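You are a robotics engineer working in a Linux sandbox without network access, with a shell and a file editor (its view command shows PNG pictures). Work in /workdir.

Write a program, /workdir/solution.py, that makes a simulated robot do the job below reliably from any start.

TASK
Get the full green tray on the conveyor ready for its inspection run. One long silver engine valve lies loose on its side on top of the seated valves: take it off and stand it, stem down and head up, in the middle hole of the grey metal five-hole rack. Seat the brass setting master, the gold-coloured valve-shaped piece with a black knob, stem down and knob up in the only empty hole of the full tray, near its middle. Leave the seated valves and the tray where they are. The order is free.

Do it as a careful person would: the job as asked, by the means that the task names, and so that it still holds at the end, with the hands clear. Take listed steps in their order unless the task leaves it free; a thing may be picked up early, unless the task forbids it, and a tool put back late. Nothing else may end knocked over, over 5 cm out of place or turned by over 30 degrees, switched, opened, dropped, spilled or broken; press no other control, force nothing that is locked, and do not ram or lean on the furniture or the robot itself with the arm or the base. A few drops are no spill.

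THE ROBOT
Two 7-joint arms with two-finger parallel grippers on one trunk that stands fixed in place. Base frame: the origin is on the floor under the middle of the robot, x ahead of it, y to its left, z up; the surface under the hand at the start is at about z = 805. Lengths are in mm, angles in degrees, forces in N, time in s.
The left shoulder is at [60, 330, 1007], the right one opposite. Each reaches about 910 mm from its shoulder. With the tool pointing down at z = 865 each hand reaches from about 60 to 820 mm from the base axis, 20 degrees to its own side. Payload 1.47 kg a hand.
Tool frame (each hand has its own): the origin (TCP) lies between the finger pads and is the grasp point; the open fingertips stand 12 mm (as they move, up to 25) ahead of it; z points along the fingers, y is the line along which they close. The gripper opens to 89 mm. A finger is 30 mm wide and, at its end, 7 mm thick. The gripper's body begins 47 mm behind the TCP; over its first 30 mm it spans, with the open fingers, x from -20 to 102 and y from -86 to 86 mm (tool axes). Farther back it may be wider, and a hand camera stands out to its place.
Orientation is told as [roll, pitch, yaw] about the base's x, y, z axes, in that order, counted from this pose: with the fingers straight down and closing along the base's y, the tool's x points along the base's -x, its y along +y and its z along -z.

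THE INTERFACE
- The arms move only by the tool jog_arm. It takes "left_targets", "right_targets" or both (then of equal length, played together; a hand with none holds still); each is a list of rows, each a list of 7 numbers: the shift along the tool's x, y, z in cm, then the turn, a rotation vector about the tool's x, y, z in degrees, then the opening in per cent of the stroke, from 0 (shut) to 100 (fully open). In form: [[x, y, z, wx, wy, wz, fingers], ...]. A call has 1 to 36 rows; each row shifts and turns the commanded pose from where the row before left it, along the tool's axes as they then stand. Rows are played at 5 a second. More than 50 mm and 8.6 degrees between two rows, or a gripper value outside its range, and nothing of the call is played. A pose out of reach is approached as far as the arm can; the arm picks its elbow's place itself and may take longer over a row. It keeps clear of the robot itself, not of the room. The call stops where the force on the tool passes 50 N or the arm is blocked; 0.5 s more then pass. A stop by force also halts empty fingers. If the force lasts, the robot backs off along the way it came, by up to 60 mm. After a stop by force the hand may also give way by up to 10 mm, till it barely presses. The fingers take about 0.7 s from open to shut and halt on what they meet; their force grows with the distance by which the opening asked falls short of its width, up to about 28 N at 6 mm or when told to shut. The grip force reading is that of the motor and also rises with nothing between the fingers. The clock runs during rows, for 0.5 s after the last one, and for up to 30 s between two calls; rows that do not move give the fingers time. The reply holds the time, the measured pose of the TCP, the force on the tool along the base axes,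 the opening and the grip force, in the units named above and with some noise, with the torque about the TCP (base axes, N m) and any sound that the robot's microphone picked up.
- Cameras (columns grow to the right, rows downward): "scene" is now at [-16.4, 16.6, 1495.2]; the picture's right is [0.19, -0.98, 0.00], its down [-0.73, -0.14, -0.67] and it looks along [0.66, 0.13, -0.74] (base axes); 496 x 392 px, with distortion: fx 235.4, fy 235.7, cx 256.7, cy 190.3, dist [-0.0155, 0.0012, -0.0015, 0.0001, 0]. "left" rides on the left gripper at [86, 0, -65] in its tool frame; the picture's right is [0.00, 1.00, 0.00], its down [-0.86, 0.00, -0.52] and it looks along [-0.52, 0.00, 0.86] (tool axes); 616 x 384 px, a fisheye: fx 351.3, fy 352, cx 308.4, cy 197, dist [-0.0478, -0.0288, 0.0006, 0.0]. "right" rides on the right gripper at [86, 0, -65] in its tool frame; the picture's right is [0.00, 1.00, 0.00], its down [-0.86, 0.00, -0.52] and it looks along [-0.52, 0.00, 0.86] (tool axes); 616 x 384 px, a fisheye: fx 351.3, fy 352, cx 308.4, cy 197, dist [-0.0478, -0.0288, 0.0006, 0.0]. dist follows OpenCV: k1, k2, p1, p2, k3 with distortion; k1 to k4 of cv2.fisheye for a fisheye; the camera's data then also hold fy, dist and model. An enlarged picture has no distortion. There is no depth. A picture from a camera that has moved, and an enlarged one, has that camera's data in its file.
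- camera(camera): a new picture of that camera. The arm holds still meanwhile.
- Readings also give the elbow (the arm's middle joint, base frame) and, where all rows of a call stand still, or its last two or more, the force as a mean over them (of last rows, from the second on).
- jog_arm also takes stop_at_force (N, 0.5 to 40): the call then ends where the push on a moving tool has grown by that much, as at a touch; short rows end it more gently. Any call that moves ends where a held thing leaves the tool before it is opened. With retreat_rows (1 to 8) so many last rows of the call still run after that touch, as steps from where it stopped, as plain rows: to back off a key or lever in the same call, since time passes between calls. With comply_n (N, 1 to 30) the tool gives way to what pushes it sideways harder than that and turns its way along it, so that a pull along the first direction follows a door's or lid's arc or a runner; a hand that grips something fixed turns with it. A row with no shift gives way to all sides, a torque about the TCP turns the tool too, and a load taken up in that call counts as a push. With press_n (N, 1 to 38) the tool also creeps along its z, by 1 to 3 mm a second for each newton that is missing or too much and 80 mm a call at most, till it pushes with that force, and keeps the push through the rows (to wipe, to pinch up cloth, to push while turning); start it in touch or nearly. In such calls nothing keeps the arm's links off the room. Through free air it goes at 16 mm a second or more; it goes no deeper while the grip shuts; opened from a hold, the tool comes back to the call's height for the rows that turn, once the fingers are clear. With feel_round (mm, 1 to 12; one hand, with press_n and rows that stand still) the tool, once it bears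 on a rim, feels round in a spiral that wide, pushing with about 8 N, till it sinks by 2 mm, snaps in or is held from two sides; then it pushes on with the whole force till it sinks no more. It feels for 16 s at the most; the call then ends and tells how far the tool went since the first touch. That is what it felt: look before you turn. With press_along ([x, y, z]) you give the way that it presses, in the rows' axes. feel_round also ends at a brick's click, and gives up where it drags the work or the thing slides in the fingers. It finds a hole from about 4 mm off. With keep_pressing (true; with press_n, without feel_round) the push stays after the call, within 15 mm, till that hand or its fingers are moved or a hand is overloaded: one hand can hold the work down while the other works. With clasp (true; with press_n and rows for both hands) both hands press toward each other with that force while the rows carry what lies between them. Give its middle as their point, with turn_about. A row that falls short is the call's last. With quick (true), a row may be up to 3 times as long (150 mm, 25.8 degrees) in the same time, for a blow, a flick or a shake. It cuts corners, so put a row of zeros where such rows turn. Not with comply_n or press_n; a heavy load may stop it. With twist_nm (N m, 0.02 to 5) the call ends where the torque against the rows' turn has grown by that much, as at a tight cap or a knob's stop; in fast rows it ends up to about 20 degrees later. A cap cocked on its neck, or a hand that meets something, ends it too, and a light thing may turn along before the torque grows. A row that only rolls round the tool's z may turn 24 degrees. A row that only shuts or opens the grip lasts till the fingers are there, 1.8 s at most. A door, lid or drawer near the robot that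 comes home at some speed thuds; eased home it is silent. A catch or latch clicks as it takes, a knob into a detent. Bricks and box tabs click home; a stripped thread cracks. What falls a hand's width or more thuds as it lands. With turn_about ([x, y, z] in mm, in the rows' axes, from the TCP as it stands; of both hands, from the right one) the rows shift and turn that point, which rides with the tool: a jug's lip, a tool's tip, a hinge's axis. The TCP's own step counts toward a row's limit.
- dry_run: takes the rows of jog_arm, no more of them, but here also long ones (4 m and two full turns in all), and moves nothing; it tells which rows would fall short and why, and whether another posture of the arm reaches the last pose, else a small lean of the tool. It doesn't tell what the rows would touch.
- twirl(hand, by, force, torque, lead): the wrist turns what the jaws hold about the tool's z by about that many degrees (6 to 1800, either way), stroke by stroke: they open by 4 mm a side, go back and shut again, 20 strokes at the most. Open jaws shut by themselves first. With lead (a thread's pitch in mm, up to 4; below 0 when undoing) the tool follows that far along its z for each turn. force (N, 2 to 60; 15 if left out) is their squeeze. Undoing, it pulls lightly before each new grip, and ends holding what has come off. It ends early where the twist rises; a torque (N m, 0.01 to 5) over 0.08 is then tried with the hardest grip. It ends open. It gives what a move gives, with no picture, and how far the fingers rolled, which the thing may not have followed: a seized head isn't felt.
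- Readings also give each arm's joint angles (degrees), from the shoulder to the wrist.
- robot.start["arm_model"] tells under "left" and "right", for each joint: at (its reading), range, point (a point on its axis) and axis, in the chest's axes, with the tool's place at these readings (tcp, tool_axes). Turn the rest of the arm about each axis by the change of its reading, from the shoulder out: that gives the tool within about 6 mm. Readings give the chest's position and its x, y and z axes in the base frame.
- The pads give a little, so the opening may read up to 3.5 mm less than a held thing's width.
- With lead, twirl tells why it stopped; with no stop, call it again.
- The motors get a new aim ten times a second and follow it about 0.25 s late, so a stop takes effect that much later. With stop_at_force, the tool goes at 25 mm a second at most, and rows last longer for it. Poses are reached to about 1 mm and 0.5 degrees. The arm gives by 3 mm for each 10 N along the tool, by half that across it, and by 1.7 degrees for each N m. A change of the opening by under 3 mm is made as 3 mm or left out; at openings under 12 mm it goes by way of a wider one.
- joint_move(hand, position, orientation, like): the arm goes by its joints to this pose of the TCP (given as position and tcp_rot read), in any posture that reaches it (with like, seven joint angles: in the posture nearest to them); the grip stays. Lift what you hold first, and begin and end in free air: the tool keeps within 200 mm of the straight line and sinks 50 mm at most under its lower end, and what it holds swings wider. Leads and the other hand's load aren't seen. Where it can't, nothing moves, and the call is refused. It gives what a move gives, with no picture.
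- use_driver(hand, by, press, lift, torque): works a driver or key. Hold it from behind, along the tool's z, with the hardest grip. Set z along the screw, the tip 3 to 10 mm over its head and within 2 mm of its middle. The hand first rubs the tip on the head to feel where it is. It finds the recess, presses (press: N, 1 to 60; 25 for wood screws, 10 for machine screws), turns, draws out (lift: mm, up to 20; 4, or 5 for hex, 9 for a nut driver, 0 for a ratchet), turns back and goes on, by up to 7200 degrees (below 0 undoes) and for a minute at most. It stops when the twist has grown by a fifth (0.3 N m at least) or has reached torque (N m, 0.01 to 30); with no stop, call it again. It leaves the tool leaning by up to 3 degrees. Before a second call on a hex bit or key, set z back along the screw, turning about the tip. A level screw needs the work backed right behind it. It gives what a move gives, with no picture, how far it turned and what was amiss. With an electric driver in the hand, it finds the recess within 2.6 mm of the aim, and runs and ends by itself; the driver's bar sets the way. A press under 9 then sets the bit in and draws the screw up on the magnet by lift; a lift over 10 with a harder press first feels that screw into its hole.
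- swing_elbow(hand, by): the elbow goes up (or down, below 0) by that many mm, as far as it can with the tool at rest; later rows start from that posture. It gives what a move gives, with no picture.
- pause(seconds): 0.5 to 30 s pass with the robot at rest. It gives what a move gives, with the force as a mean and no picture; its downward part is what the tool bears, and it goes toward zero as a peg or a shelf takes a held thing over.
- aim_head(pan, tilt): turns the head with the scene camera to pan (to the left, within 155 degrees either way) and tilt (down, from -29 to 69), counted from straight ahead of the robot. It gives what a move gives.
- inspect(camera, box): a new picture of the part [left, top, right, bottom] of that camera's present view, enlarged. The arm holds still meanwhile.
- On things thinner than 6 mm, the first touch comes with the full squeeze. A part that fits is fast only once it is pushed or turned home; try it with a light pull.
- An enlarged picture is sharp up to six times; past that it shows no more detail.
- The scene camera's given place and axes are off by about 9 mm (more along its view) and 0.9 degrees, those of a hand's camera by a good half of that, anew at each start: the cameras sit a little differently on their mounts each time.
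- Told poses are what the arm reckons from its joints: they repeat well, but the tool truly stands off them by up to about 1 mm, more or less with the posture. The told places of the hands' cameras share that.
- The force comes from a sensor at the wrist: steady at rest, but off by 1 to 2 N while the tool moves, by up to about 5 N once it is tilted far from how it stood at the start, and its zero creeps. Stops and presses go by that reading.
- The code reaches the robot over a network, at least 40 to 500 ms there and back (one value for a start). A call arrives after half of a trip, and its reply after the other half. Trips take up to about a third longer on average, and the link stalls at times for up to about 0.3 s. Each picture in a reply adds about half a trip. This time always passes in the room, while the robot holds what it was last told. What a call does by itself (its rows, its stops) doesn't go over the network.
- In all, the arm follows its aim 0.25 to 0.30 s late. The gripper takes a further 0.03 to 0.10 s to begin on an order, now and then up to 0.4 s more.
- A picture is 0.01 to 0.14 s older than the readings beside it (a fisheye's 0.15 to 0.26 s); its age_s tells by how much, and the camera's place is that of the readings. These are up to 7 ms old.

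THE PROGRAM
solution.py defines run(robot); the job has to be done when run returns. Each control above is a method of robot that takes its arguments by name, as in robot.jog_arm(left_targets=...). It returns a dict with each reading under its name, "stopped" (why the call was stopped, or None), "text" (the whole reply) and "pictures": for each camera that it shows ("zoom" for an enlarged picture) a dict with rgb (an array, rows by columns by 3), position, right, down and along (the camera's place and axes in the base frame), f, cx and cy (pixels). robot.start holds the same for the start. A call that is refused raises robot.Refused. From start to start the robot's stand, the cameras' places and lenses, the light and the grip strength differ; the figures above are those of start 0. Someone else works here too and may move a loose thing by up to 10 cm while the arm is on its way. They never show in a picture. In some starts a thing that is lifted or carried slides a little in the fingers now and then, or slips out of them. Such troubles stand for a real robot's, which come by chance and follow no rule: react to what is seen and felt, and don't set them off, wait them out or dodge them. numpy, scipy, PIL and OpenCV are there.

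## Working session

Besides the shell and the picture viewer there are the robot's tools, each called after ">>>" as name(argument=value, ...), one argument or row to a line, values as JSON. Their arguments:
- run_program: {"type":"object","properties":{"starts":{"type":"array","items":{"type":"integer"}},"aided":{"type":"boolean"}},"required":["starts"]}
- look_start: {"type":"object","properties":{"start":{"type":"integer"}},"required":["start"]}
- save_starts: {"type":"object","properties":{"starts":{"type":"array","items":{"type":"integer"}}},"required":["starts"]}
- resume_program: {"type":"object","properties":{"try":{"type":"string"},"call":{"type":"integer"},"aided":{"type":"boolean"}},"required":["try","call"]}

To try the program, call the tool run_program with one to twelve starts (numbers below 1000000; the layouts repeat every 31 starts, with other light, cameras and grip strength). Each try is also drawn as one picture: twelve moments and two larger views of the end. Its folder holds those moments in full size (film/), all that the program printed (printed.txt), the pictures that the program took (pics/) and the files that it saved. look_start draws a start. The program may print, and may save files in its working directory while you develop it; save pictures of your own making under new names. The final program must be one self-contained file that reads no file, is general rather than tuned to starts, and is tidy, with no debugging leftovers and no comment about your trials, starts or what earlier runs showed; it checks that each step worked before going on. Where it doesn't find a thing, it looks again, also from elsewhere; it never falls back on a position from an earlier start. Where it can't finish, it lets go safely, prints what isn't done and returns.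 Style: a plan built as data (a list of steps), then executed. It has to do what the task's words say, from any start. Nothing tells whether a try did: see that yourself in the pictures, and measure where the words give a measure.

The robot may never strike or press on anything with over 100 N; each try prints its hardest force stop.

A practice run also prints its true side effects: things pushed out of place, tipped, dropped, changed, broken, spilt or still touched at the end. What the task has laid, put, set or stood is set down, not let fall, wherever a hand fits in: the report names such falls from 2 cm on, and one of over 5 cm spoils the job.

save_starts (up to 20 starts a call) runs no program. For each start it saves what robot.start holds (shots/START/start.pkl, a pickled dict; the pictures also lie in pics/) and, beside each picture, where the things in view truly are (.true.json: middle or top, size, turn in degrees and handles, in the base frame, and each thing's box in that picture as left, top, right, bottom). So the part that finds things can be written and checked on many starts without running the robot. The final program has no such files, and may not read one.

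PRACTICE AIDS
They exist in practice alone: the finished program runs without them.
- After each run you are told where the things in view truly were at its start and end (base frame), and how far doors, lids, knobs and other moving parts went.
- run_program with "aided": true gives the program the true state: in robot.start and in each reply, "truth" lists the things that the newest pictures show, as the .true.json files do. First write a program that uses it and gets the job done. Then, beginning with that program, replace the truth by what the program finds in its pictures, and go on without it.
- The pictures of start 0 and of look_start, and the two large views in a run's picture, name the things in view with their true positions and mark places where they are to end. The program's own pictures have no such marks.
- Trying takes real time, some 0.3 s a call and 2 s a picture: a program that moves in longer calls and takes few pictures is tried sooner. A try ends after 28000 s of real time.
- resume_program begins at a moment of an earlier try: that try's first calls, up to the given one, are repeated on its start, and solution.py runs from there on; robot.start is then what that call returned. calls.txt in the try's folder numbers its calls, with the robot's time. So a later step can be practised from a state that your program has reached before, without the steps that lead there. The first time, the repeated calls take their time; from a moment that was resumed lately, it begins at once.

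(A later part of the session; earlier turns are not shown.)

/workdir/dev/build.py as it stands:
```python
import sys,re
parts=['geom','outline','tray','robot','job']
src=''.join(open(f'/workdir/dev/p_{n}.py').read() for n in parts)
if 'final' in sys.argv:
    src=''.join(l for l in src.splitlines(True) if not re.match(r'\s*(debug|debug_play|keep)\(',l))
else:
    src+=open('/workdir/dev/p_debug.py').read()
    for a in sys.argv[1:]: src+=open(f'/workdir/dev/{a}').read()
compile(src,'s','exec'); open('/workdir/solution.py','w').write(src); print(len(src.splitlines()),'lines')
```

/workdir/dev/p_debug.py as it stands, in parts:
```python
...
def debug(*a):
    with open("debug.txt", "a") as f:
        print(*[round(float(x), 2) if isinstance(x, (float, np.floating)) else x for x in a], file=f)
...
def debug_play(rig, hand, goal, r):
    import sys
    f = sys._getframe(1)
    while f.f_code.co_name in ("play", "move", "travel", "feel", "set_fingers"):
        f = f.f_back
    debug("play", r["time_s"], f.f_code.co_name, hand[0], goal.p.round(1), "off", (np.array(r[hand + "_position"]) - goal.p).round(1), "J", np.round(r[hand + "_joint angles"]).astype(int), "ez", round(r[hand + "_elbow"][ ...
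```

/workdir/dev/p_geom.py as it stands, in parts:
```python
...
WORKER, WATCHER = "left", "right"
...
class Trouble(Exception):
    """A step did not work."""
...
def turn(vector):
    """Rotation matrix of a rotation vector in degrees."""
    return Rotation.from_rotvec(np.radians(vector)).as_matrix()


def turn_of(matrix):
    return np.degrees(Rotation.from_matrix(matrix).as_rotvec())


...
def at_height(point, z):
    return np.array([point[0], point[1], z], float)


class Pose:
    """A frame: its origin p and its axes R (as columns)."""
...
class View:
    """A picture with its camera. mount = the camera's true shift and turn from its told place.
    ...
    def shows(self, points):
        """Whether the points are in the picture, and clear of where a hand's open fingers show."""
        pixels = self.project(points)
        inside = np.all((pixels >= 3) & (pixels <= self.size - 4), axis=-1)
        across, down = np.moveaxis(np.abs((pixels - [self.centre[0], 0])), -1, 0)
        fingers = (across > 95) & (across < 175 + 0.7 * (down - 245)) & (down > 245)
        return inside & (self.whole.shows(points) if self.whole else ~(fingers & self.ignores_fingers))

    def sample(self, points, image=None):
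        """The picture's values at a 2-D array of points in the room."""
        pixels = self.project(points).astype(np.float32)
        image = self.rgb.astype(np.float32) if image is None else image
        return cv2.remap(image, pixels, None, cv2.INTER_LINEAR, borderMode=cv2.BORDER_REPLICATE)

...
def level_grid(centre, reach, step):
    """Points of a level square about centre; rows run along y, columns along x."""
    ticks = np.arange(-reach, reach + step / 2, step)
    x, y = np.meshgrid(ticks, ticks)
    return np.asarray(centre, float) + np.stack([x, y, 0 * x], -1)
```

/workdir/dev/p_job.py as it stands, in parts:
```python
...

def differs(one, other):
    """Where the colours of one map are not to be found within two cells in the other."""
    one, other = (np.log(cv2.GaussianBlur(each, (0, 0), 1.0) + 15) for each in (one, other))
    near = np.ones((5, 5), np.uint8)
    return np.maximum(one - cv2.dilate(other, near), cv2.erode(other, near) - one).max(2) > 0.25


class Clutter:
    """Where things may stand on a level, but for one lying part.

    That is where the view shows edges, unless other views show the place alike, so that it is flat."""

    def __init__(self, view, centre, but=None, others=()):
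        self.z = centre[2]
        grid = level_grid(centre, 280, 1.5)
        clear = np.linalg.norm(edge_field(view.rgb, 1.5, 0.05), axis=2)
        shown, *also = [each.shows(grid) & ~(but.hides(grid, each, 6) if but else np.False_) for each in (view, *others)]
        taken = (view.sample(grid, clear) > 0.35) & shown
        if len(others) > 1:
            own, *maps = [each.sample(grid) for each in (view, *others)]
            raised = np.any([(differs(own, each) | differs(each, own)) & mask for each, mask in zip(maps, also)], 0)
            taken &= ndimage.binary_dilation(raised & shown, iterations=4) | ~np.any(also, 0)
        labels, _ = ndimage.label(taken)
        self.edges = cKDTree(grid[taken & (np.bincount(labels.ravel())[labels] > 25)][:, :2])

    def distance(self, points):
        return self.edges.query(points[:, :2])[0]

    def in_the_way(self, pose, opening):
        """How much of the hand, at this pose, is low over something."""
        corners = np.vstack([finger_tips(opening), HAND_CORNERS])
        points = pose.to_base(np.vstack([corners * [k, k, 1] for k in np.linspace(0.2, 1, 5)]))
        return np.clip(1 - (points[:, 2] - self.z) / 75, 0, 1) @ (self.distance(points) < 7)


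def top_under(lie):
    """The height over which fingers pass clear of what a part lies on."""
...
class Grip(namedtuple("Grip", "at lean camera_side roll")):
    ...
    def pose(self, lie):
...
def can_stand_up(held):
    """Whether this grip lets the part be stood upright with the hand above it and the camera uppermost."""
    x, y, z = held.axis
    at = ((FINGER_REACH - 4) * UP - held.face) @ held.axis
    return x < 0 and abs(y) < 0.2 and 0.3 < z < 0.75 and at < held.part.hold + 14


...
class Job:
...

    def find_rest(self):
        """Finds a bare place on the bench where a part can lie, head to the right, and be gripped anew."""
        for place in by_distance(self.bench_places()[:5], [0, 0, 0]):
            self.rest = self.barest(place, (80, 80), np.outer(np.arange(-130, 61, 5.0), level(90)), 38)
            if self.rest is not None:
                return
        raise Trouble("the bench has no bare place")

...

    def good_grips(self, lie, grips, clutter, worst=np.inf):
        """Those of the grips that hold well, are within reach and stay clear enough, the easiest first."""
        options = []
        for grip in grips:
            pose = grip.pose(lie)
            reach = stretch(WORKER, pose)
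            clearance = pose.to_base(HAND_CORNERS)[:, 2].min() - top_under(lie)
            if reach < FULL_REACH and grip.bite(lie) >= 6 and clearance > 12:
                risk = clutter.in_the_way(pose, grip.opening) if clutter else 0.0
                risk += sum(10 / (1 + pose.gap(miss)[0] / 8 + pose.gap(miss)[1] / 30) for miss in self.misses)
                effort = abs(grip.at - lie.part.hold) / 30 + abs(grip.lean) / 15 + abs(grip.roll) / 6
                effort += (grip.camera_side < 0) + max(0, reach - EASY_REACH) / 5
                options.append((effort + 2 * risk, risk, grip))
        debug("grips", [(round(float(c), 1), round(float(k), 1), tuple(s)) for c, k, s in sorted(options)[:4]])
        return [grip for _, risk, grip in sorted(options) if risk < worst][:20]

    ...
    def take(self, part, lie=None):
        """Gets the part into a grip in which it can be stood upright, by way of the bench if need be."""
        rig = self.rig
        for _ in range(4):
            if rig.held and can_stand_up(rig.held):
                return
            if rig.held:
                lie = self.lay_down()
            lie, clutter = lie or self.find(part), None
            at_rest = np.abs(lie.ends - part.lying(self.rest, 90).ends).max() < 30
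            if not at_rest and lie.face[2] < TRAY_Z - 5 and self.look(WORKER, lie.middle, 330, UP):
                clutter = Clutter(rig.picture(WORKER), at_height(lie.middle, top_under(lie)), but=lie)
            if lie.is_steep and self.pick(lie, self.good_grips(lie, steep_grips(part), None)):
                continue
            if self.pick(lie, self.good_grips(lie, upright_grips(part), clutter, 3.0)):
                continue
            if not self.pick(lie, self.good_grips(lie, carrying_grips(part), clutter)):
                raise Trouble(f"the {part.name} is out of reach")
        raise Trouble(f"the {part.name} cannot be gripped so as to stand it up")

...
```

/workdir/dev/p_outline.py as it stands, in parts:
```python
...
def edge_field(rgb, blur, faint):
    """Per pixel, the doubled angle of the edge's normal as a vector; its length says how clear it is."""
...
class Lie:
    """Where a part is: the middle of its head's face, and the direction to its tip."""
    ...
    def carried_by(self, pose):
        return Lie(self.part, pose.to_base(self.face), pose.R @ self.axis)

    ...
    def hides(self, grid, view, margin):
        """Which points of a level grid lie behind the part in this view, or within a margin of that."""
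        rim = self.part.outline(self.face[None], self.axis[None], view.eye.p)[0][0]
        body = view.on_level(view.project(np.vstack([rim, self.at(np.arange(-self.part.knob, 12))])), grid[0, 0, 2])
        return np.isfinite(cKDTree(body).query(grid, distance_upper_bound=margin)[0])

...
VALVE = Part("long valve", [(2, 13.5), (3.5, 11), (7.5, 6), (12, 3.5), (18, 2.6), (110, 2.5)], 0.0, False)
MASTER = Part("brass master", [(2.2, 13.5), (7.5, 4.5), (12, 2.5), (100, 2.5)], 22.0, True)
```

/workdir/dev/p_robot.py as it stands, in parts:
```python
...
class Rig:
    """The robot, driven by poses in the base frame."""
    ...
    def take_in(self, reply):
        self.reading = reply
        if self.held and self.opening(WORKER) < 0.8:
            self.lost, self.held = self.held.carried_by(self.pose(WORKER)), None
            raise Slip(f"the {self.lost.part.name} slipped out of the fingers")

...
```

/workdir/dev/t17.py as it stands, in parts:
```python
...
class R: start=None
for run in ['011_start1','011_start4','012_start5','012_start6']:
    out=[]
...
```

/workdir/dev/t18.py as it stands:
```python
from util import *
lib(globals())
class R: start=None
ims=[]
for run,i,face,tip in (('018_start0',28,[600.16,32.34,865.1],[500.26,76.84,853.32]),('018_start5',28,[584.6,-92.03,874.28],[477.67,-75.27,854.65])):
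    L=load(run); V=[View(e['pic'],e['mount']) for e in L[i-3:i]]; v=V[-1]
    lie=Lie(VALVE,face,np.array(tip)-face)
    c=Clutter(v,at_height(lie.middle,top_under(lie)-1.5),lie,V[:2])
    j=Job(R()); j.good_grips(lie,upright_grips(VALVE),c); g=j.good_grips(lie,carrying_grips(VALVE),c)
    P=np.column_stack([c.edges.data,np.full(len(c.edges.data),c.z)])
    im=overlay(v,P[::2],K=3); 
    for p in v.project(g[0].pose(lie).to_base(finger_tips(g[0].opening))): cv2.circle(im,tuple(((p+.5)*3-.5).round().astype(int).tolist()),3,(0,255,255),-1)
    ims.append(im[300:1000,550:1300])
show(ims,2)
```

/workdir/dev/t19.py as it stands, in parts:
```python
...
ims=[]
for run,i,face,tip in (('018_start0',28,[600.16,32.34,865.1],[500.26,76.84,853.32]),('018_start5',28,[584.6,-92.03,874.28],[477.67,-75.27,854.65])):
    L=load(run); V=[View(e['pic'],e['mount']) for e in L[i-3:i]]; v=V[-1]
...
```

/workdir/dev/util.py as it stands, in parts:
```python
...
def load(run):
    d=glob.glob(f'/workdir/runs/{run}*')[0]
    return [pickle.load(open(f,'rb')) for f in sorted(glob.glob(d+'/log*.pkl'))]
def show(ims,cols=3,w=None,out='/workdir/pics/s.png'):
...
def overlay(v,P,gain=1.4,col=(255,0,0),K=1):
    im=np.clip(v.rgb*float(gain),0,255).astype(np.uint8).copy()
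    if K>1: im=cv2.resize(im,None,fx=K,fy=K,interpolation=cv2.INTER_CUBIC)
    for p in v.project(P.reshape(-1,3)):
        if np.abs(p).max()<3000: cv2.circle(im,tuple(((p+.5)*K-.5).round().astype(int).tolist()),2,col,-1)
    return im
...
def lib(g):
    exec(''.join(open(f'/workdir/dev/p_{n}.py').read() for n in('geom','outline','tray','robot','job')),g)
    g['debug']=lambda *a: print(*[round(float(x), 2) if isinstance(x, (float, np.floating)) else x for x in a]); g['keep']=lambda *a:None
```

View /workdir/pics/s.png

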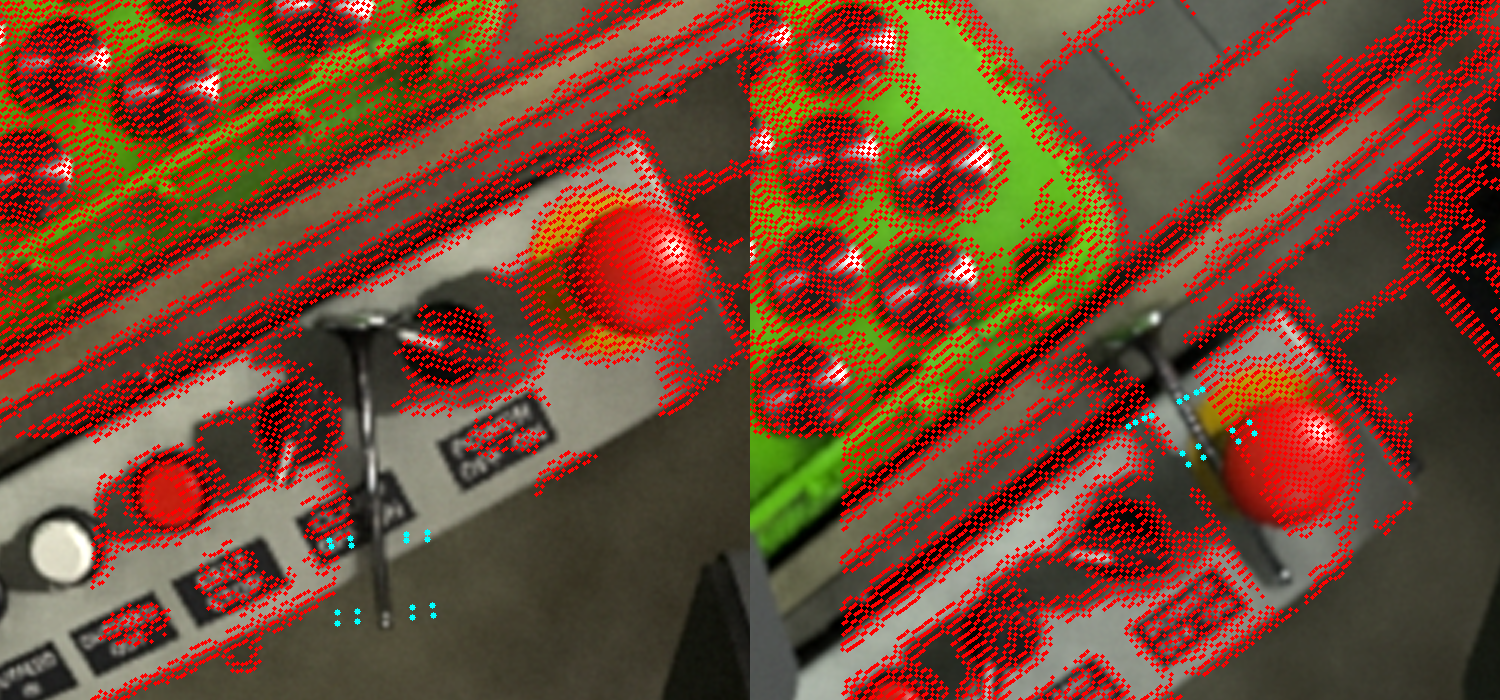

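```bash
cd /workdir/dev; python3 - <<'EOF'
J='p_job.py'
s=open(J).read()
a=s.index("def differs("); b=s.index("    def distance(self, points):")
s=s[:a]+'''class Clutter:
    """The edges that show on a level: of the things on it, but for one lying part, and of the top itself."""

    def __init__(self, view, centre, but=None):
        self.z = centre[2]
        grid = level_grid(centre, 280, 2.0)
        clear = np.linalg.norm(edge_field(view.rgb, 1.5, 0.05), axis=2)
        edges = (view.sample(grid, clear) > 0.35) & view.shows(grid)
        labels, _ = ndimage.label(edges & ~but.hides(grid, view, 8) if but else edges)
        self.edges = cKDTree(grid[(labels > 0) & (np.bincount(labels.ravel())[labels] > 15)][:, :2])

'''+s[b:]
s=s.replace("def good_grips(self, lie, grips, clutter, worst=np.inf):","def good_grips(self, lie, grips, clutter, worst=45.0):")
s=s.replace('''                raise Trouble(f"the {part.name} is out of reach")''','''                raise Trouble(f"the {part.name} cannot be reached safely")''')
open(J,'w').write(s)
EOF
sed -i 's/,lie,V\[:2\])/,lie)/' t18.py; python3 t18.py
cat > x_drop.py <<'EOF'

_play = Rig.play
DROPS = {}
def play_with_drops(self, hand, poses, step, angle=6.0, **options):
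    if not DROPS:
        DROPS["rng"] = np.random.default_rng(int(self.robot.start["pictures"]["scene"]["rgb"].astype(int).sum()))
        DROPS["left"] = dict(N_DROPS)
    if hand == WORKER and self.held and not options and len(poses) > 4:
        rng, part = DROPS["rng"], self.held.part
        fine = []
        for a, b in zip([self.pose(hand), *poses], poses):
            shift, twist = b.p - a.p, turn_of(a.R.T @ b.R)
            count = int(max(np.linalg.norm(shift) / step, np.linalg.norm(twist) / angle) - 1e-6) + 1
            fine += [Pose(a.p + shift * k / count, a.R @ turn(twist * k / count)) for k in range(1, count + 1)]
        mids = np.array([self.held.carried_by(p).middle for p in fine])
        front = JOB[0].tray.low[0]
        kind = "master" if part is MASTER else "rack" if can_stand_up(self.held) else "valve"
        if DROPS["left"][kind] and len(fine) > 10:
            DROPS["left"][kind] -= 1
            k = int(rng.integers(2, len(fine) - 1))
            if k > 30:
                _play(self, hand, fine[:k - 8], step * 1.2, angle * 1.2)
                fine, mids, k = fine[k - 8:], mids[k - 8:], 8
            rows = self.rows(hand, fine[:k + 2])["left_targets"]
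            for r in rows[k:]: r[6] = 30.0
            self.robot.jog_arm(left_targets=rows)
            debug("FORCED DROP", part.name, mids[k], self.held.carried_by(fine[k]).axis)
            print("forced drop", part.name[0], mids[k].round())
            self.take_in(self.robot.jog_arm(left_targets=[[0, 0, 0, 0, 0, 0, 0]] * 5))
    return _play(self, hand, poses, step, angle, **options)
Rig.play = play_with_drops
JOB = []
_init = Job.__init__
def init(self, robot):
    _init(self, robot); JOB.append(self)
Job.__init__ = init
N_DROPS = dict(valve=1, rack=1, master=1)
EOF
sed -i 's/("play", "move", "travel", "feel", "set_fingers")/("play", "play_with_drops", "move", "travel", "feel", "set_fingers")/' p_debug.py
python3 build.py
```

```text
grips [(112.8, 53.7, (38.0, 25, 1, 0))]
grips [(80.7, 37.7, (38.0, -50, 1, -12)), (81.0, 39.6, (90.0, 0, 1, 0)), (81.9, 38.1, (38.0, 15, -1, -22)), (81.9, 39.6, (90.0, 0, -1, 0))]
grips []
grips [(90.6, 41.6, (38.0, -30, 1, -32)), (91.9, 43.1, (38.0, -30, 1, -22)), (92.1, 42.4, (38.0, -30, 1, 32)), (92.1, 42.9, (38.0, -40, 1, -22))]
1464 lines
```

>>> run_program(
  starts=[0,1,2],
  aided=true,
)

```text
start 0: the program ran to its end; ended at 534 s after 256 calls; force stops 0; side effects: none; picture: runs/019_start0/film.png
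truly, at the start (base frame, mm): long engine valve middle [770.0, 45.0, 938.0], turned 180.0 degrees; third rack hole top [315.0, -275.0, 813.0], turned 0.0 degrees; brass setting master middle [360.0, 220.0, 814.0], turned 0.0 degrees; gauge power button middle [455.0, -177.0, 857.0], slid to -0.0 (shut 0.0, open 4.0); gauge set button middle [455.0, -223.0, 857.0], slid to -0.0 (shut 0.0, open 4.0); leak tester flap middle [573.0, -360.0, 1016.0], turned to 100.0 degrees (shut 0.0, open 100.0); valve sample rack middle [315.0, -275.0, 826.0], turned 0.0 degrees; conveyor emergency stop middle [572.0, -50.0, 893.0], slid to 0.0 (shut 0.0, open 8.0); leak test button middle [445.0, -390.0, 851.0], slid to -0.0 (shut 0.0, open 4.0); power switch middle [578.0, 10.0, 872.0], turned to 90.0 degrees (shut 0.0, open 90.0); outfeed out button middle [578.0, 160.0, 865.0], slid to -0.0 (shut 0.0, open 4.0); outfeed in button middle [578.0, 205.0, 865.0], slid to -0.0 (shut 0.0, open 4.0); belt stop button middle [578.0, 115.0, 865.0], slid to -0.0 (shut 0.0, open 4.0); tray clamp switch middle [578.0, 65.0, 872.0], turned to 0.0 degrees (shut 0.0, open 90.0); infeed out button middle [578.0, 250.0, 865.0], slid to -0.0 (shut 0.0, open 4.0); infeed in button middle [578.0, 295.0, 865.0], slid to -0.0 (shut 0.0, open 4.0)
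truly, at the end (base frame, mm): long engine valve middle [319.0, -276.0, 868.0], turned 53.0 degrees; third rack hole top [315.0, -275.0, 813.0], turned 0.0 degrees; brass setting master middle [818.0, 138.0, 891.0], turned 62.0 degrees; reject bin middle [330.0, -550.0, 835.0], turned 2.0 degrees; rework bin middle [330.0, -670.0, 835.0], turned -3.0 degrees; first clamp rod middle [596.0, 487.0, 874.0], slid to -0.0 (shut 0.0, open 32.0); infeed in button middle [578.0, 295.0, 865.0], slid to -0.0 (shut 0.0, open 4.0); magnetic lifter middle [413.0, -454.0, 814.0], turned 80.0 degrees; leak test button middle [445.0, -390.0, 851.0], slid to -0.0 (shut 0.0, open 4.0); leak tester flap middle [573.0, -360.0, 1016.0], turned to 100.0 degrees (shut 0.0, open 100.0); infeed out button middle [578.0, 250.0, 865.0], slid to -0.0 (shut 0.0, open 4.0); air lever middle [550.0, -540.0, 871.0], turned to 90.0 degrees (shut 0.0, open 90.0); engine valve middle [679.0, 420.0, 882.0], turned 0.0 degrees; engine valve middle [679.0, 373.0, 882.0], turned 0.0 degrees; outfeed in button middle [578.0, 205.0, 865.0], slid to -0.0 (shut 0.0, open 4.0); engine valve middle [679.0, 326.0, 882.0], turned 0.0 degrees
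truly, parts that move: gauge power button slides from 0 (shut) to 4 (open) mm: -0 at the start, -0 to -0 on the way, -0 at the end; gauge set button slides from 0 (shut) to 4 (open) mm: -0 at the start, -0 to -0 on the way, -0 at the end; leak tester flap turns from 0 (shut) to 100 (open) degrees: 100 at the start, 100 to 100 on the way, 100 at the end; conveyor emergency stop slides from 0 (shut) to 8 (open) mm: 0 at the start, 0 to 0 on the way, 0 at the end; leak test button slides from 0 (shut) to 4 (open) mm: -0 at the start, -0 to -0 on the way, -0 at the end; power switch turns from 0 (shut) to 90 (open) degrees: 90 at the start, 90 to 90 on the way, 90 at the end; outfeed out button slides from 0 (shut) to 4 (open) mm: -0 at the start, -0 to -0 on the way, -0 at the end; outfeed in button slides from 0 (shut) to 4 (open) mm: -0 at the start, -0 to -0 on the way, -0 at the end
Done.

start 1: the program ran to its end; ended at 742 s after 344 calls; force stops 0; side effects: none; picture: runs/019_start1/film.png
truly, at the start (base frame, mm): long engine valve middle [770.0, -5.0, 938.0], turned 180.0 degrees; third rack hole top [315.0, -325.0, 813.0], turned 0.0 degrees; brass setting master middle [360.0, 170.0, 814.0], turned 0.0 degrees; outfeed out button middle [578.0, 110.0, 865.0], slid to -0.0 (shut 0.0, open 4.0); outfeed in button middle [578.0, 155.0, 865.0], slid to -0.0 (shut 0.0, open 4.0); belt stop button middle [578.0, 65.0, 865.0], slid to -0.0 (shut 0.0, open 4.0); tray clamp switch middle [578.0, 15.0, 872.0], turned to 0.0 degrees (shut 0.0, open 90.0); infeed out button middle [578.0, 200.0, 865.0], slid to -0.0 (shut 0.0, open 4.0); gauge power button middle [455.0, -227.0, 857.0], slid to -0.0 (shut 0.0, open 4.0); infeed in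 button middle [578.0, 245.0, 865.0], slid to -0.0 (shut 0.0, open 4.0); conveyor emergency stop middle [572.0, -100.0, 893.0], slid to 0.0 (shut 0.0, open 8.0); power switch middle [578.0, -40.0, 872.0], turned to 90.0 degrees (shut 0.0, open 90.0); gauge set button middle [455.0, -273.0, 857.0], slid to -0.0 (shut 0.0, open 4.0); engine valve middle [679.0, 135.0, 882.0], turned 0.0 degrees; engine valve middle [679.0, 88.0, 882.0], turned 0.0 degrees; engine valve middle [679.0, 182.0, 882.0], turned 0.0 degrees
truly, at the end (base frame, mm): long engine valve middle [319.0, -322.0, 868.0], turned -80.0 degrees; third rack hole top [315.0, -325.0, 813.0], turned 0.0 degrees; brass setting master middle [818.0, 89.0, 891.0], turned 102.0 degrees; reject bin middle [330.0, -600.0, 835.0], turned 2.0 degrees; first clamp rod middle [596.0, 437.0, 874.0], slid to -0.0 (shut 0.0, open 32.0); leak test button middle [445.0, -440.0, 851.0], slid to -0.0 (shut 0.0, open 4.0); leak tester flap middle [573.0, -410.0, 1016.0], turned to 100.0 degrees (shut 0.0, open 100.0); magnetic lifter middle [413.0, -504.0, 814.0], turned 80.0 degrees; rework bin middle [330.0, -720.0, 835.0], turned -3.0 degrees; valve sample rack middle [315.0, -325.0, 826.0], turned 0.0 degrees; infeed in button middle [578.0, 245.0, 865.0], slid to -0.0 (shut 0.0, open 4.0); air lever middle [550.0, -590.0, 871.0], turned to 90.0 degrees (shut 0.0, open 90.0); engine valve middle [679.0, 370.0, 882.0], turned 0.0 degrees; infeed out button middle [578.0, 200.0, 865.0], slid to -0.0 (shut 0.0, open 4.0); engine valve middle [679.0, 323.0, 882.0], turned 0.0 degrees; engine valve middle [679.0, 276.0, 882.0], turned 0.0 degrees
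truly, parts that move: outfeed out button slides from 0 (shut) to 4 (open) mm: -0 at the start, -0 to -0 on the way, -0 at the end; outfeed in button slides from 0 (shut) to 4 (open) mm: -0 at the start, -0 to -0 on the way, -0 at the end; belt stop button slides from 0 (shut) to 4 (open) mm: -0 at the start, -0 to -0 on the way, -0 at the end; tray clamp switch turns from 0 (shut) to 90 (open) degrees: 0 at the start, 0 to 0 on the way, 0 at the end; infeed out button slides from 0 (shut) to 4 (open) mm: -0 at the start, -0 to -0 on the way, -0 at the end; gauge power button slides from 0 (shut) to 4 (open) mm: -0 at the start, -0 to -0 on the way, -0 at the end; infeed in button slides from 0 (shut) to 4 (open) mm: -0 at the start, -0 to -0 on the way, -0 at the end; conveyor emergency stop slides from 0 (shut) to 8 (open) mm: 0 at the start, 0 to 0 on the way, 0 at the end
Trying to stand the loose valve in the rack's middle hole: the long valve slipped out of the fingers.
Trying to seat the brass master in the tray's empty hole: the brass master slipped out of the fingers.
Trying to seat the brass master in the tray's empty hole: the brass master slipped out of the fingers.
Done.

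start 2: the program ran to its end; ended at 703 s after 281 calls; force stops 0; side effects: none; picture: runs/019_start2/film.png
truly, at the start (base frame, mm): long engine valve middle [720.0, -5.0, 938.0], turned 180.0 degrees; third rack hole top [265.0, -325.0, 813.0], turned 0.0 degrees; brass setting master middle [310.0, 170.0, 814.0], turned 0.0 degrees; gauge power button middle [405.0, -227.0, 857.0], slid to -0.0 (shut 0.0, open 4.0); gauge set button middle [405.0, -273.0, 857.0], slid to -0.0 (shut 0.0, open 4.0); leak tester flap middle [523.0, -410.0, 1016.0], turned to 100.0 degrees (shut 0.0, open 100.0); outfeed in button middle [528.0, 155.0, 865.0], slid to -0.0 (shut 0.0, open 4.0); outfeed out button middle [528.0, 110.0, 865.0], slid to -0.0 (shut 0.0, open 4.0); infeed out button middle [528.0, 200.0, 865.0], slid to -0.0 (shut 0.0, open 4.0); conveyor emergency stop middle [522.0, -100.0, 893.0], slid to 0.0 (shut 0.0, open 8.0); belt stop button middle [528.0, 65.0, 865.0], slid to -0.0 (shut 0.0, open 4.0); infeed in button middle [528.0, 245.0, 865.0], slid to -0.0 (shut 0.0, open 4.0); tray clamp switch middle [528.0, 15.0, 872.0], turned to 0.0 degrees (shut 0.0, open 90.0); engine valve middle [629.0, 135.0, 882.0], turned 0.0 degrees; engine valve middle [629.0, 182.0, 882.0], turned 0.0 degrees; engine valve middle [629.0, 88.0, 882.0], turned 0.0 degrees
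truly, at the end (base frame, mm): long engine valve middle [261.0, -324.0, 868.0], turned 5.0 degrees; third rack hole top [265.0, -325.0, 813.0], turned 0.0 degrees; brass setting master middle [769.0, 89.0, 891.0], turned 51.0 degrees; leak tester flap middle [523.0, -410.0, 1016.0], turned to 100.0 degrees (shut 0.0, open 100.0); reject bin middle [280.0, -600.0, 835.0], turned 2.0 degrees; first clamp rod middle [546.0, 437.0, 874.0], slid to -0.0 (shut 0.0, open 32.0); leak test button middle [395.0, -440.0, 851.0], slid to -0.0 (shut 0.0, open 4.0); magnetic lifter middle [363.0, -504.0, 814.0], turned 80.0 degrees; rework bin middle [280.0, -720.0, 835.0], turned -3.0 degrees; infeed in button middle [528.0, 245.0, 865.0], slid to -0.0 (shut 0.0, open 4.0); engine valve middle [629.0, 370.0, 882.0], turned 0.0 degrees; air lever middle [500.0, -590.0, 871.0], turned to 90.0 degrees (shut 0.0, open 90.0); engine valve middle [629.0, 323.0, 882.0], turned 0.0 degrees; valve sample rack middle [265.0, -325.0, 826.0], turned 0.0 degrees; infeed out button middle [528.0, 200.0, 865.0], slid to -0.0 (shut 0.0, open 4.0); engine valve middle [652.0, 347.0, 882.0], turned 0.0 degrees
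truly, parts that move: gauge power button slides from 0 (shut) to 4 (open) mm: -0 at the start, -0 to -0 on the way, -0 at the end; gauge set button slides from 0 (shut) to 4 (open) mm: -0 at the start, -0 to -0 on the way, -0 at the end; leak tester flap turns from 0 (shut) to 100 (open) degrees: 100 at the start, 100 to 100 on the way, 100 at the end; outfeed in button slides from 0 (shut) to 4 (open) mm: -0 at the start, -0 to -0 on the way, -0 at the end; outfeed out button slides from 0 (shut) to 4 (open) mm: -0 at the start, -0 to -0 on the way, -0 at the end; infeed out button slides from 0 (shut) to 4 (open) mm: -0 at the start, -0 to -0 on the way, -0 at the end; conveyor emergency stop slides from 0 (shut) to 8 (open) mm: 0 at the start, 0 to 0 on the way, 0 at the end; belt stop button slides from 0 (shut) to 4 (open) mm: -0 at the start, -0 to -0 on the way, -0 at the end
Trying to seat the brass master in the tray's empty hole: the brass master slipped out of the fingers.
Done.
```

View /workdir/runs/019_start1/film.png

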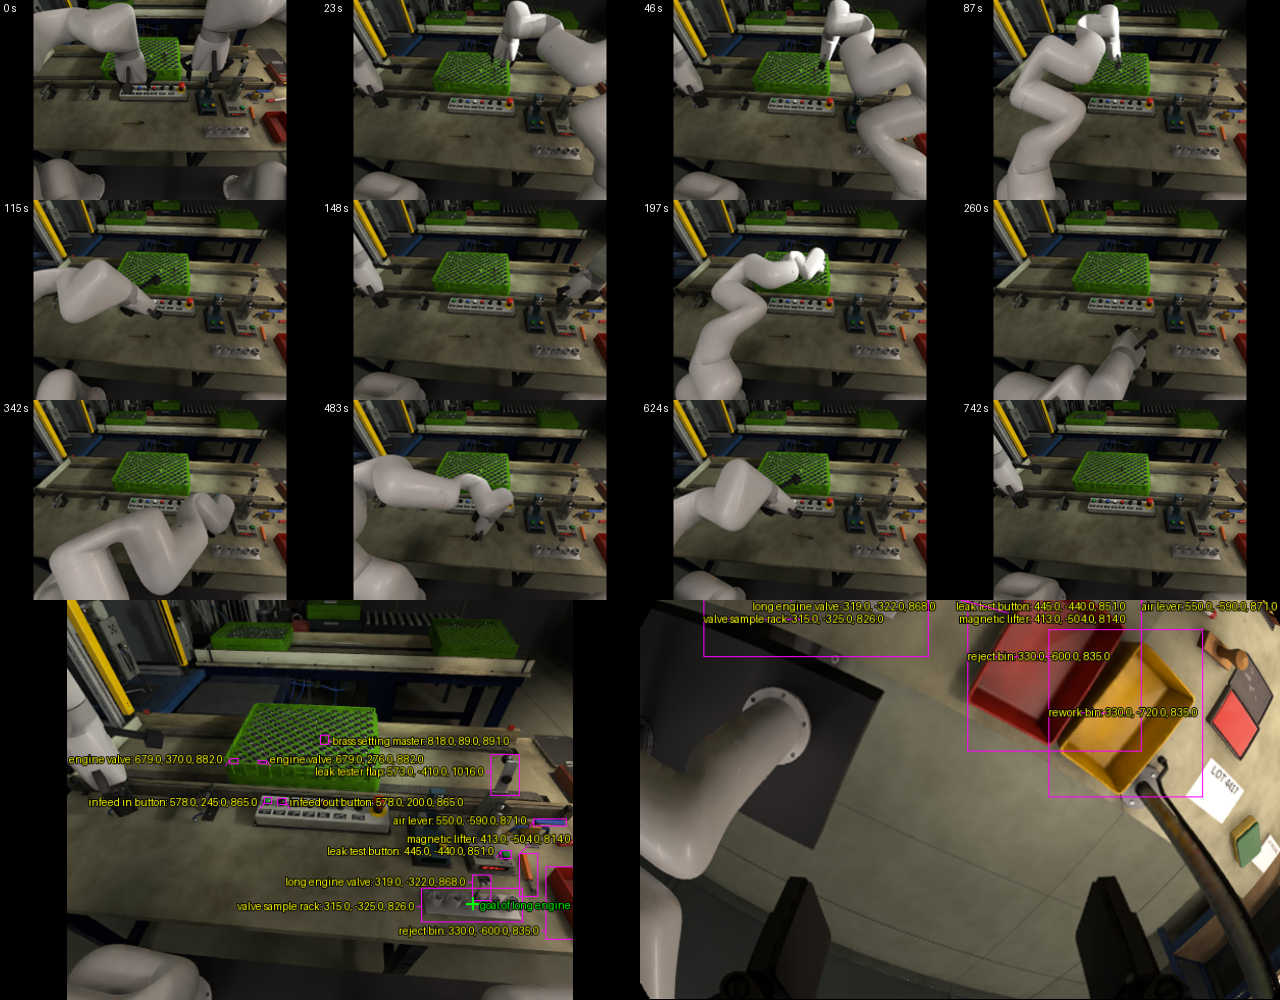

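```bash
cd /workdir/dev; cat > brief.sh <<'EOF'
#!/bin/bash
# key lines of runs
for d in /workdir/runs/$1*; do echo "== $(basename $d)"; grep -E "${2:-^(barest|found|grips|held|short|stands|TROUBLE|FORCED|in hand|hover)|held thing left}" $d/debug.txt | sed -e 's/  */ /g; s/\[ /[/g; s/ J \[[^]]*\] ez [0-9]*//; s/stopped in row/row/; s/(left hand): the//; s/np.float64//g; s/\.0\b//g' | cut -c1-${W:-140}; done
EOF
chmod +x brief.sh; ./brief.sh 019_start0; ./brief.sh 019_start1 '^(barest|found|grips|TROUBLE|stands)|held thing left'; ./brief.sh 019_start2 '^(barest|found|grips|TROUBLE|stands)|held thing left'
```

```text
== 019_start0
barest 189 55.5 [368.42 40. 805. ]
barest 15 0 [513.42 328.5 830. ]
barest 14 0 [513.42 48.5 830. ]
barest 14 0 [513.42 188.5 830. ]
found long valve [824.4 47.19 943.45] [714.96 47.58 932.37] 0.52
grips []
grips [(2, 0, (38, -30, 1, 0)), (2.7, 0, (38, -40, 1, 0)), (2.7, 0, (58, -30, 1, 0)), (3, 0, (38, -30, -1, 0))]
hover (38, -30, 1, 0) [824.38 47.69 943.15] [714.93 47.42 932.16] 0.8
held [33.83 -0.21 41.25] [-0.91 -0. -0.42]
found long valve [382.9 -14.56 818.69] [371.15 94.2 807.1 ] 0.61
grips [(1.7, 0, (38, 25, 1, 0))]
hover (38, 25, 1, 0) [382.96 -12.7 818.1 ] [371. 96.07 806.88] 0.41
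held [32.42 -0.77 3.15] [-0.86 -0. 0.51]
in hand [310.59 -278.55 982.66] [310.23 -278.44 872.66] 0.58 was [313.28 -277.05 982.1 ] [312.99 -276.87 872.1 ]
in hand [314.48 -276.2 972.28] [315.9 -276.1 862.29] 0.5 was [314.49 -275.85 972.66] [314.13 -275.74 862.66]
short -1.04
stands long valve [323.42 -275.33 921.8 ] [312.85 -273.09 812.33] 0.63
found brass master [360.16 183.06 819.74] [359.95 282.37 808.02] 0.8
grips [(1.7, 0, (-11, 25, 1, 0))]
hover (-11, 25, 1, 0) [359.41 182.86 819.37] [359.13 282.21 807.93] 0.5
held [-17.71 -0.42 25.97] [-0.85 0.01 0.52]
in hand [818.53 140.11 1054.17] [818.49 139.95 954.17] 0.58 was [818.1 141.88 1053.15] [818.05 141.91 953.15]
short -0.35
stands brass master [818.59 139.96 928.71] [821.92 139.82 828.76] 0.63
stands long valve [322.89 -275.52 921.31] [311.92 -272.88 811.89] 0.63
== 019_start1
barest 186 56 [367.75 -10. 805. ]
barest 15 0 [512.75 275.53 830. ]
barest 14 0 [512.75 -4.47 830. ]
barest 14 0 [512.75 135.53 830. ]
found long valve [823.9 -5.38 943.25] [714.43 -4.68 932.46] 0.58
grips []
grips [(2.7, 0, (38, -40, 1, 0)), (2.7, 0, (58, -30, 1, 0)), (3.3, 0, (38, -50, 1, 0)), (3.3, 0, (38, -30, 1, 0))]
play 206.2 carry l [367.7 -9. 855.7] off [38.1 -2.1 46.9] F [-0.4, -0.5, 0.2] open 0 row 20  held thing left the tool; the commanded pose is
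TROUBLE stand the loose valve in the rack's middle hole the long valve slipped out of the fingers
found long valve [426.2 -53.63 818.15] [401.08 52.89 807.14] 0.48
grips [(56.8, 27.5, (38, 25, 1, 0))]
grips [(1.7, 0, (90, 0, 1, 0)), (2.7, 0, (90, 0, -1, 0)), (3.2, 1, (75, 0, 1, 0)), (3.3, 0.3, (90, 15, 1, 0))]
found long valve [348.9 -64.25 818.2 ] [363.92 44.16 807.2 ] 0.56
grips [(1.7, 0, (38, 25, 1, 0))]
stands long valve [321.81 -318. 921.32] [311.54 -324.46 811.99] 0.56
found brass master [358.97 132.03 818.81] [359.26 231.41 807.66] 0.78
grips [(1.7, 0, (-11, 25, 1, 0))]
play 497.7 carry l [805.1 97.1 1082.8] off [-319.3 -10.4 -101. ] F [0.1, 0.1, 0.3] open 0 row 10  held thing left the tool; the commanded po
TROUBLE seat the brass master in the tray's empty hole the brass master slipped out of the fingers
found brass master [485.33 140.42 819.4 ] [475.61 239.19 807.16] 0.7
grips [(17.8, 8.1, (-11, 25, 1, 0))]
grips [(4.6, 0.6, (90, 0, 1, 0)), (5, 1.1, (75, 0, 1, 0)), (5.1, 0.2, (-11, -15, 1, -22)), (5.6, 0.6, (90, 0, -1, 0))]
play 580.1 carry l [367.7 28.8 853.7] off [0.5 1.2 43. ] F [0, 0.4, 0.3] open 0 row 17  held thing left the tool; the commanded pose is now 
TROUBLE seat the brass master in the tray's empty hole the brass master slipped out of the fingers
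found brass master [362.86 10.04 818.79] [382.31 107.45 807.29] 0.8
grips [(1.7, 0, (-11, 25, 1, 0))]
stands brass master [817.88 88.24 928.93] [817.51 87.67 828.94] 0.6
stands long valve [322.33 -318.59 921.61] [312.12 -325.35 812.3 ] 0.56
== 019_start2
barest 197 56.55 [319.95 -10. 805. ]
barest 15 0.5 [464.95 357.63 830. ]
barest 15 0 [464.95 7.63 830. ]
barest 15 0 [464.95 147.63 830. ]
found long valve [775.63 -4.55 942.39] [666.16 -3.81 931.58] 0.49
grips []
grips [(2, 0, (38, -30, 1, 0)), (2.7, 0, (38, -40, 1, 0)), (3, 0, (38, -30, -1, 0)), (3.3, 0, (38, -50, 1, 0))]
found long valve [344.59 -63.41 819.25] [325.34 44.28 807.78] 0.52
grips [(1.7, 0, (38, 25, 1, 0))]
stands long valve [258.99 -321.38 921.66] [269.08 -322.93 812.14] 0.51
found brass master [311.77 132.32 819.63] [311.63 231.64 808.02] 0.78
grips [(3.3, 0.8, (-11, 25, 1, 0))]
play 509 close_on l [310.2 97.7 864.3] off [-0.1 -0.8 -0.3] F [-0.1, 0.5, -0.2] open 0 row 3  held thing left the tool; the commanded pose i
TROUBLE seat the brass master in the tray's empty hole the brass master slipped out of the fingers
found brass master [310.35 127.72 819.65] [311.27 227.07 808.3 ] 0.8
grips [(1.7, 0, (-11, 25, 1, 0))]
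stands brass master [769.16 91.08 928.75] [772.6 92.34 828.82] 0.6
stands long valve [258.22 -318.67 921.26] [267.44 -319.8 811.65] 0.52
```

```bash
cd /workdir/dev; cat > t20.py <<'EOF'
from util import *
lib(globals())
ims=[]
for run,place in (('019_start0',[513,338,830]),('019_start2',[465,290,830])):
    L=load(run); e=[e for e in L if e['by'][1]=='find_gap'][0]; v=View(e['pic'],e['mount'])
    c=Clutter(v,np.array(place,float)); P=np.column_stack([c.edges.data,np.full(len(c.edges.data),c.z)])
    ims.append(overlay(v,P[::3],K=2)[100:700,200:1000])
L=load('019_start1'); T=[e for e in L if e['by'][0]=='take']
for e,part,face,tip in ((T[0],VALVE,[426.2,-53.63,818.15],[401.08,52.89,807.14]),(T[-1] if 0 else T[3],MASTER,[485.33,140.42,819.4],[475.61,239.19,807.16])):
    v=View(e['pic'],e['mount']); lie=Lie(part,face,np.array(tip)-face)
    c=Clutter(v,at_height(lie.middle,top_under(lie)),lie); P=np.column_stack([c.edges.data,np.full(len(c.edges.data),c.z)])
    ims.append(overlay(v,P[::3],K=2)[100:700,200:1000])
show(ims,2)
EOF
python3 t20.py
```

```text
(no output)
```

View /workdir/pics/s.png

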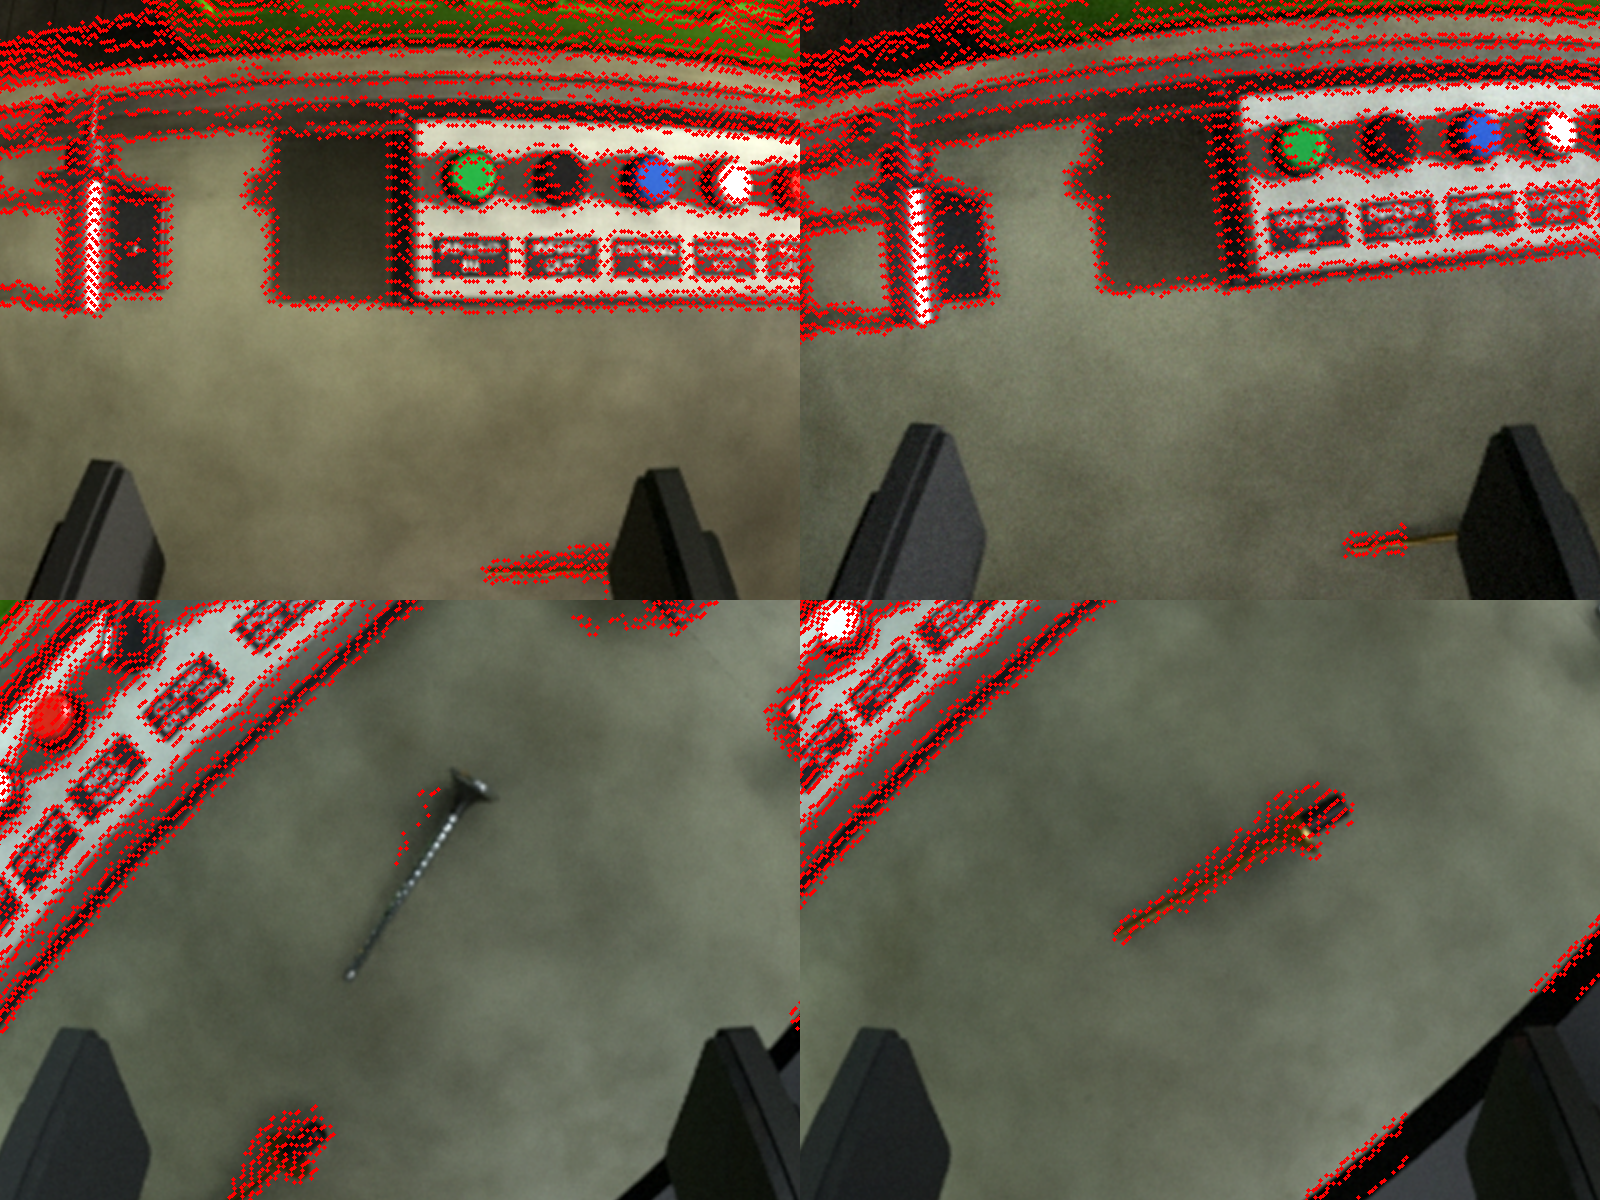

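```bash
cd /workdir/dev; cat > t21.py <<'EOF'
from util import *
lib(globals())
def strength(rgb,blur):
    f=np.linalg.norm(edge_field(rgb,blur,1.0),axis=2); return np.sqrt(f/(1-f))
ims=[]
sel=[]
for run in ('019_start0','019_start1','019_start2'):
    L=load(run); sel+=[[e for e in L if e['by'][1]=='find_gap'][2],[e for e in L if e['by'][0]=='take'][0]]
for run in ('018_start5','012_start6','011_start4'):
    L=load(run); sel+=[e for e in L if e['by'][0] in('take','find_rest') and e['kind']=='left'][:1]
for e in sel:
    rgb=e['pic']['rgb']; a,b=strength(rgb,0.7),strength(rgb,2.0)
    old=np.linalg.norm(edge_field(rgb,1.5,0.05),axis=2)>0.35
    a=cv2.dilate(a,np.ones((3,3))); b=cv2.dilate(b,np.ones((3,3)))
    new=old&(a>0.75*b)
    im=(rgb*1.3).copy(); im[old]=(0,0,255); im[new]=(255,0,0); ims.append(im[30:300,80:540])
show(ims,3,620)
EOF
python3 t21.py
```

```text
(no output)
```

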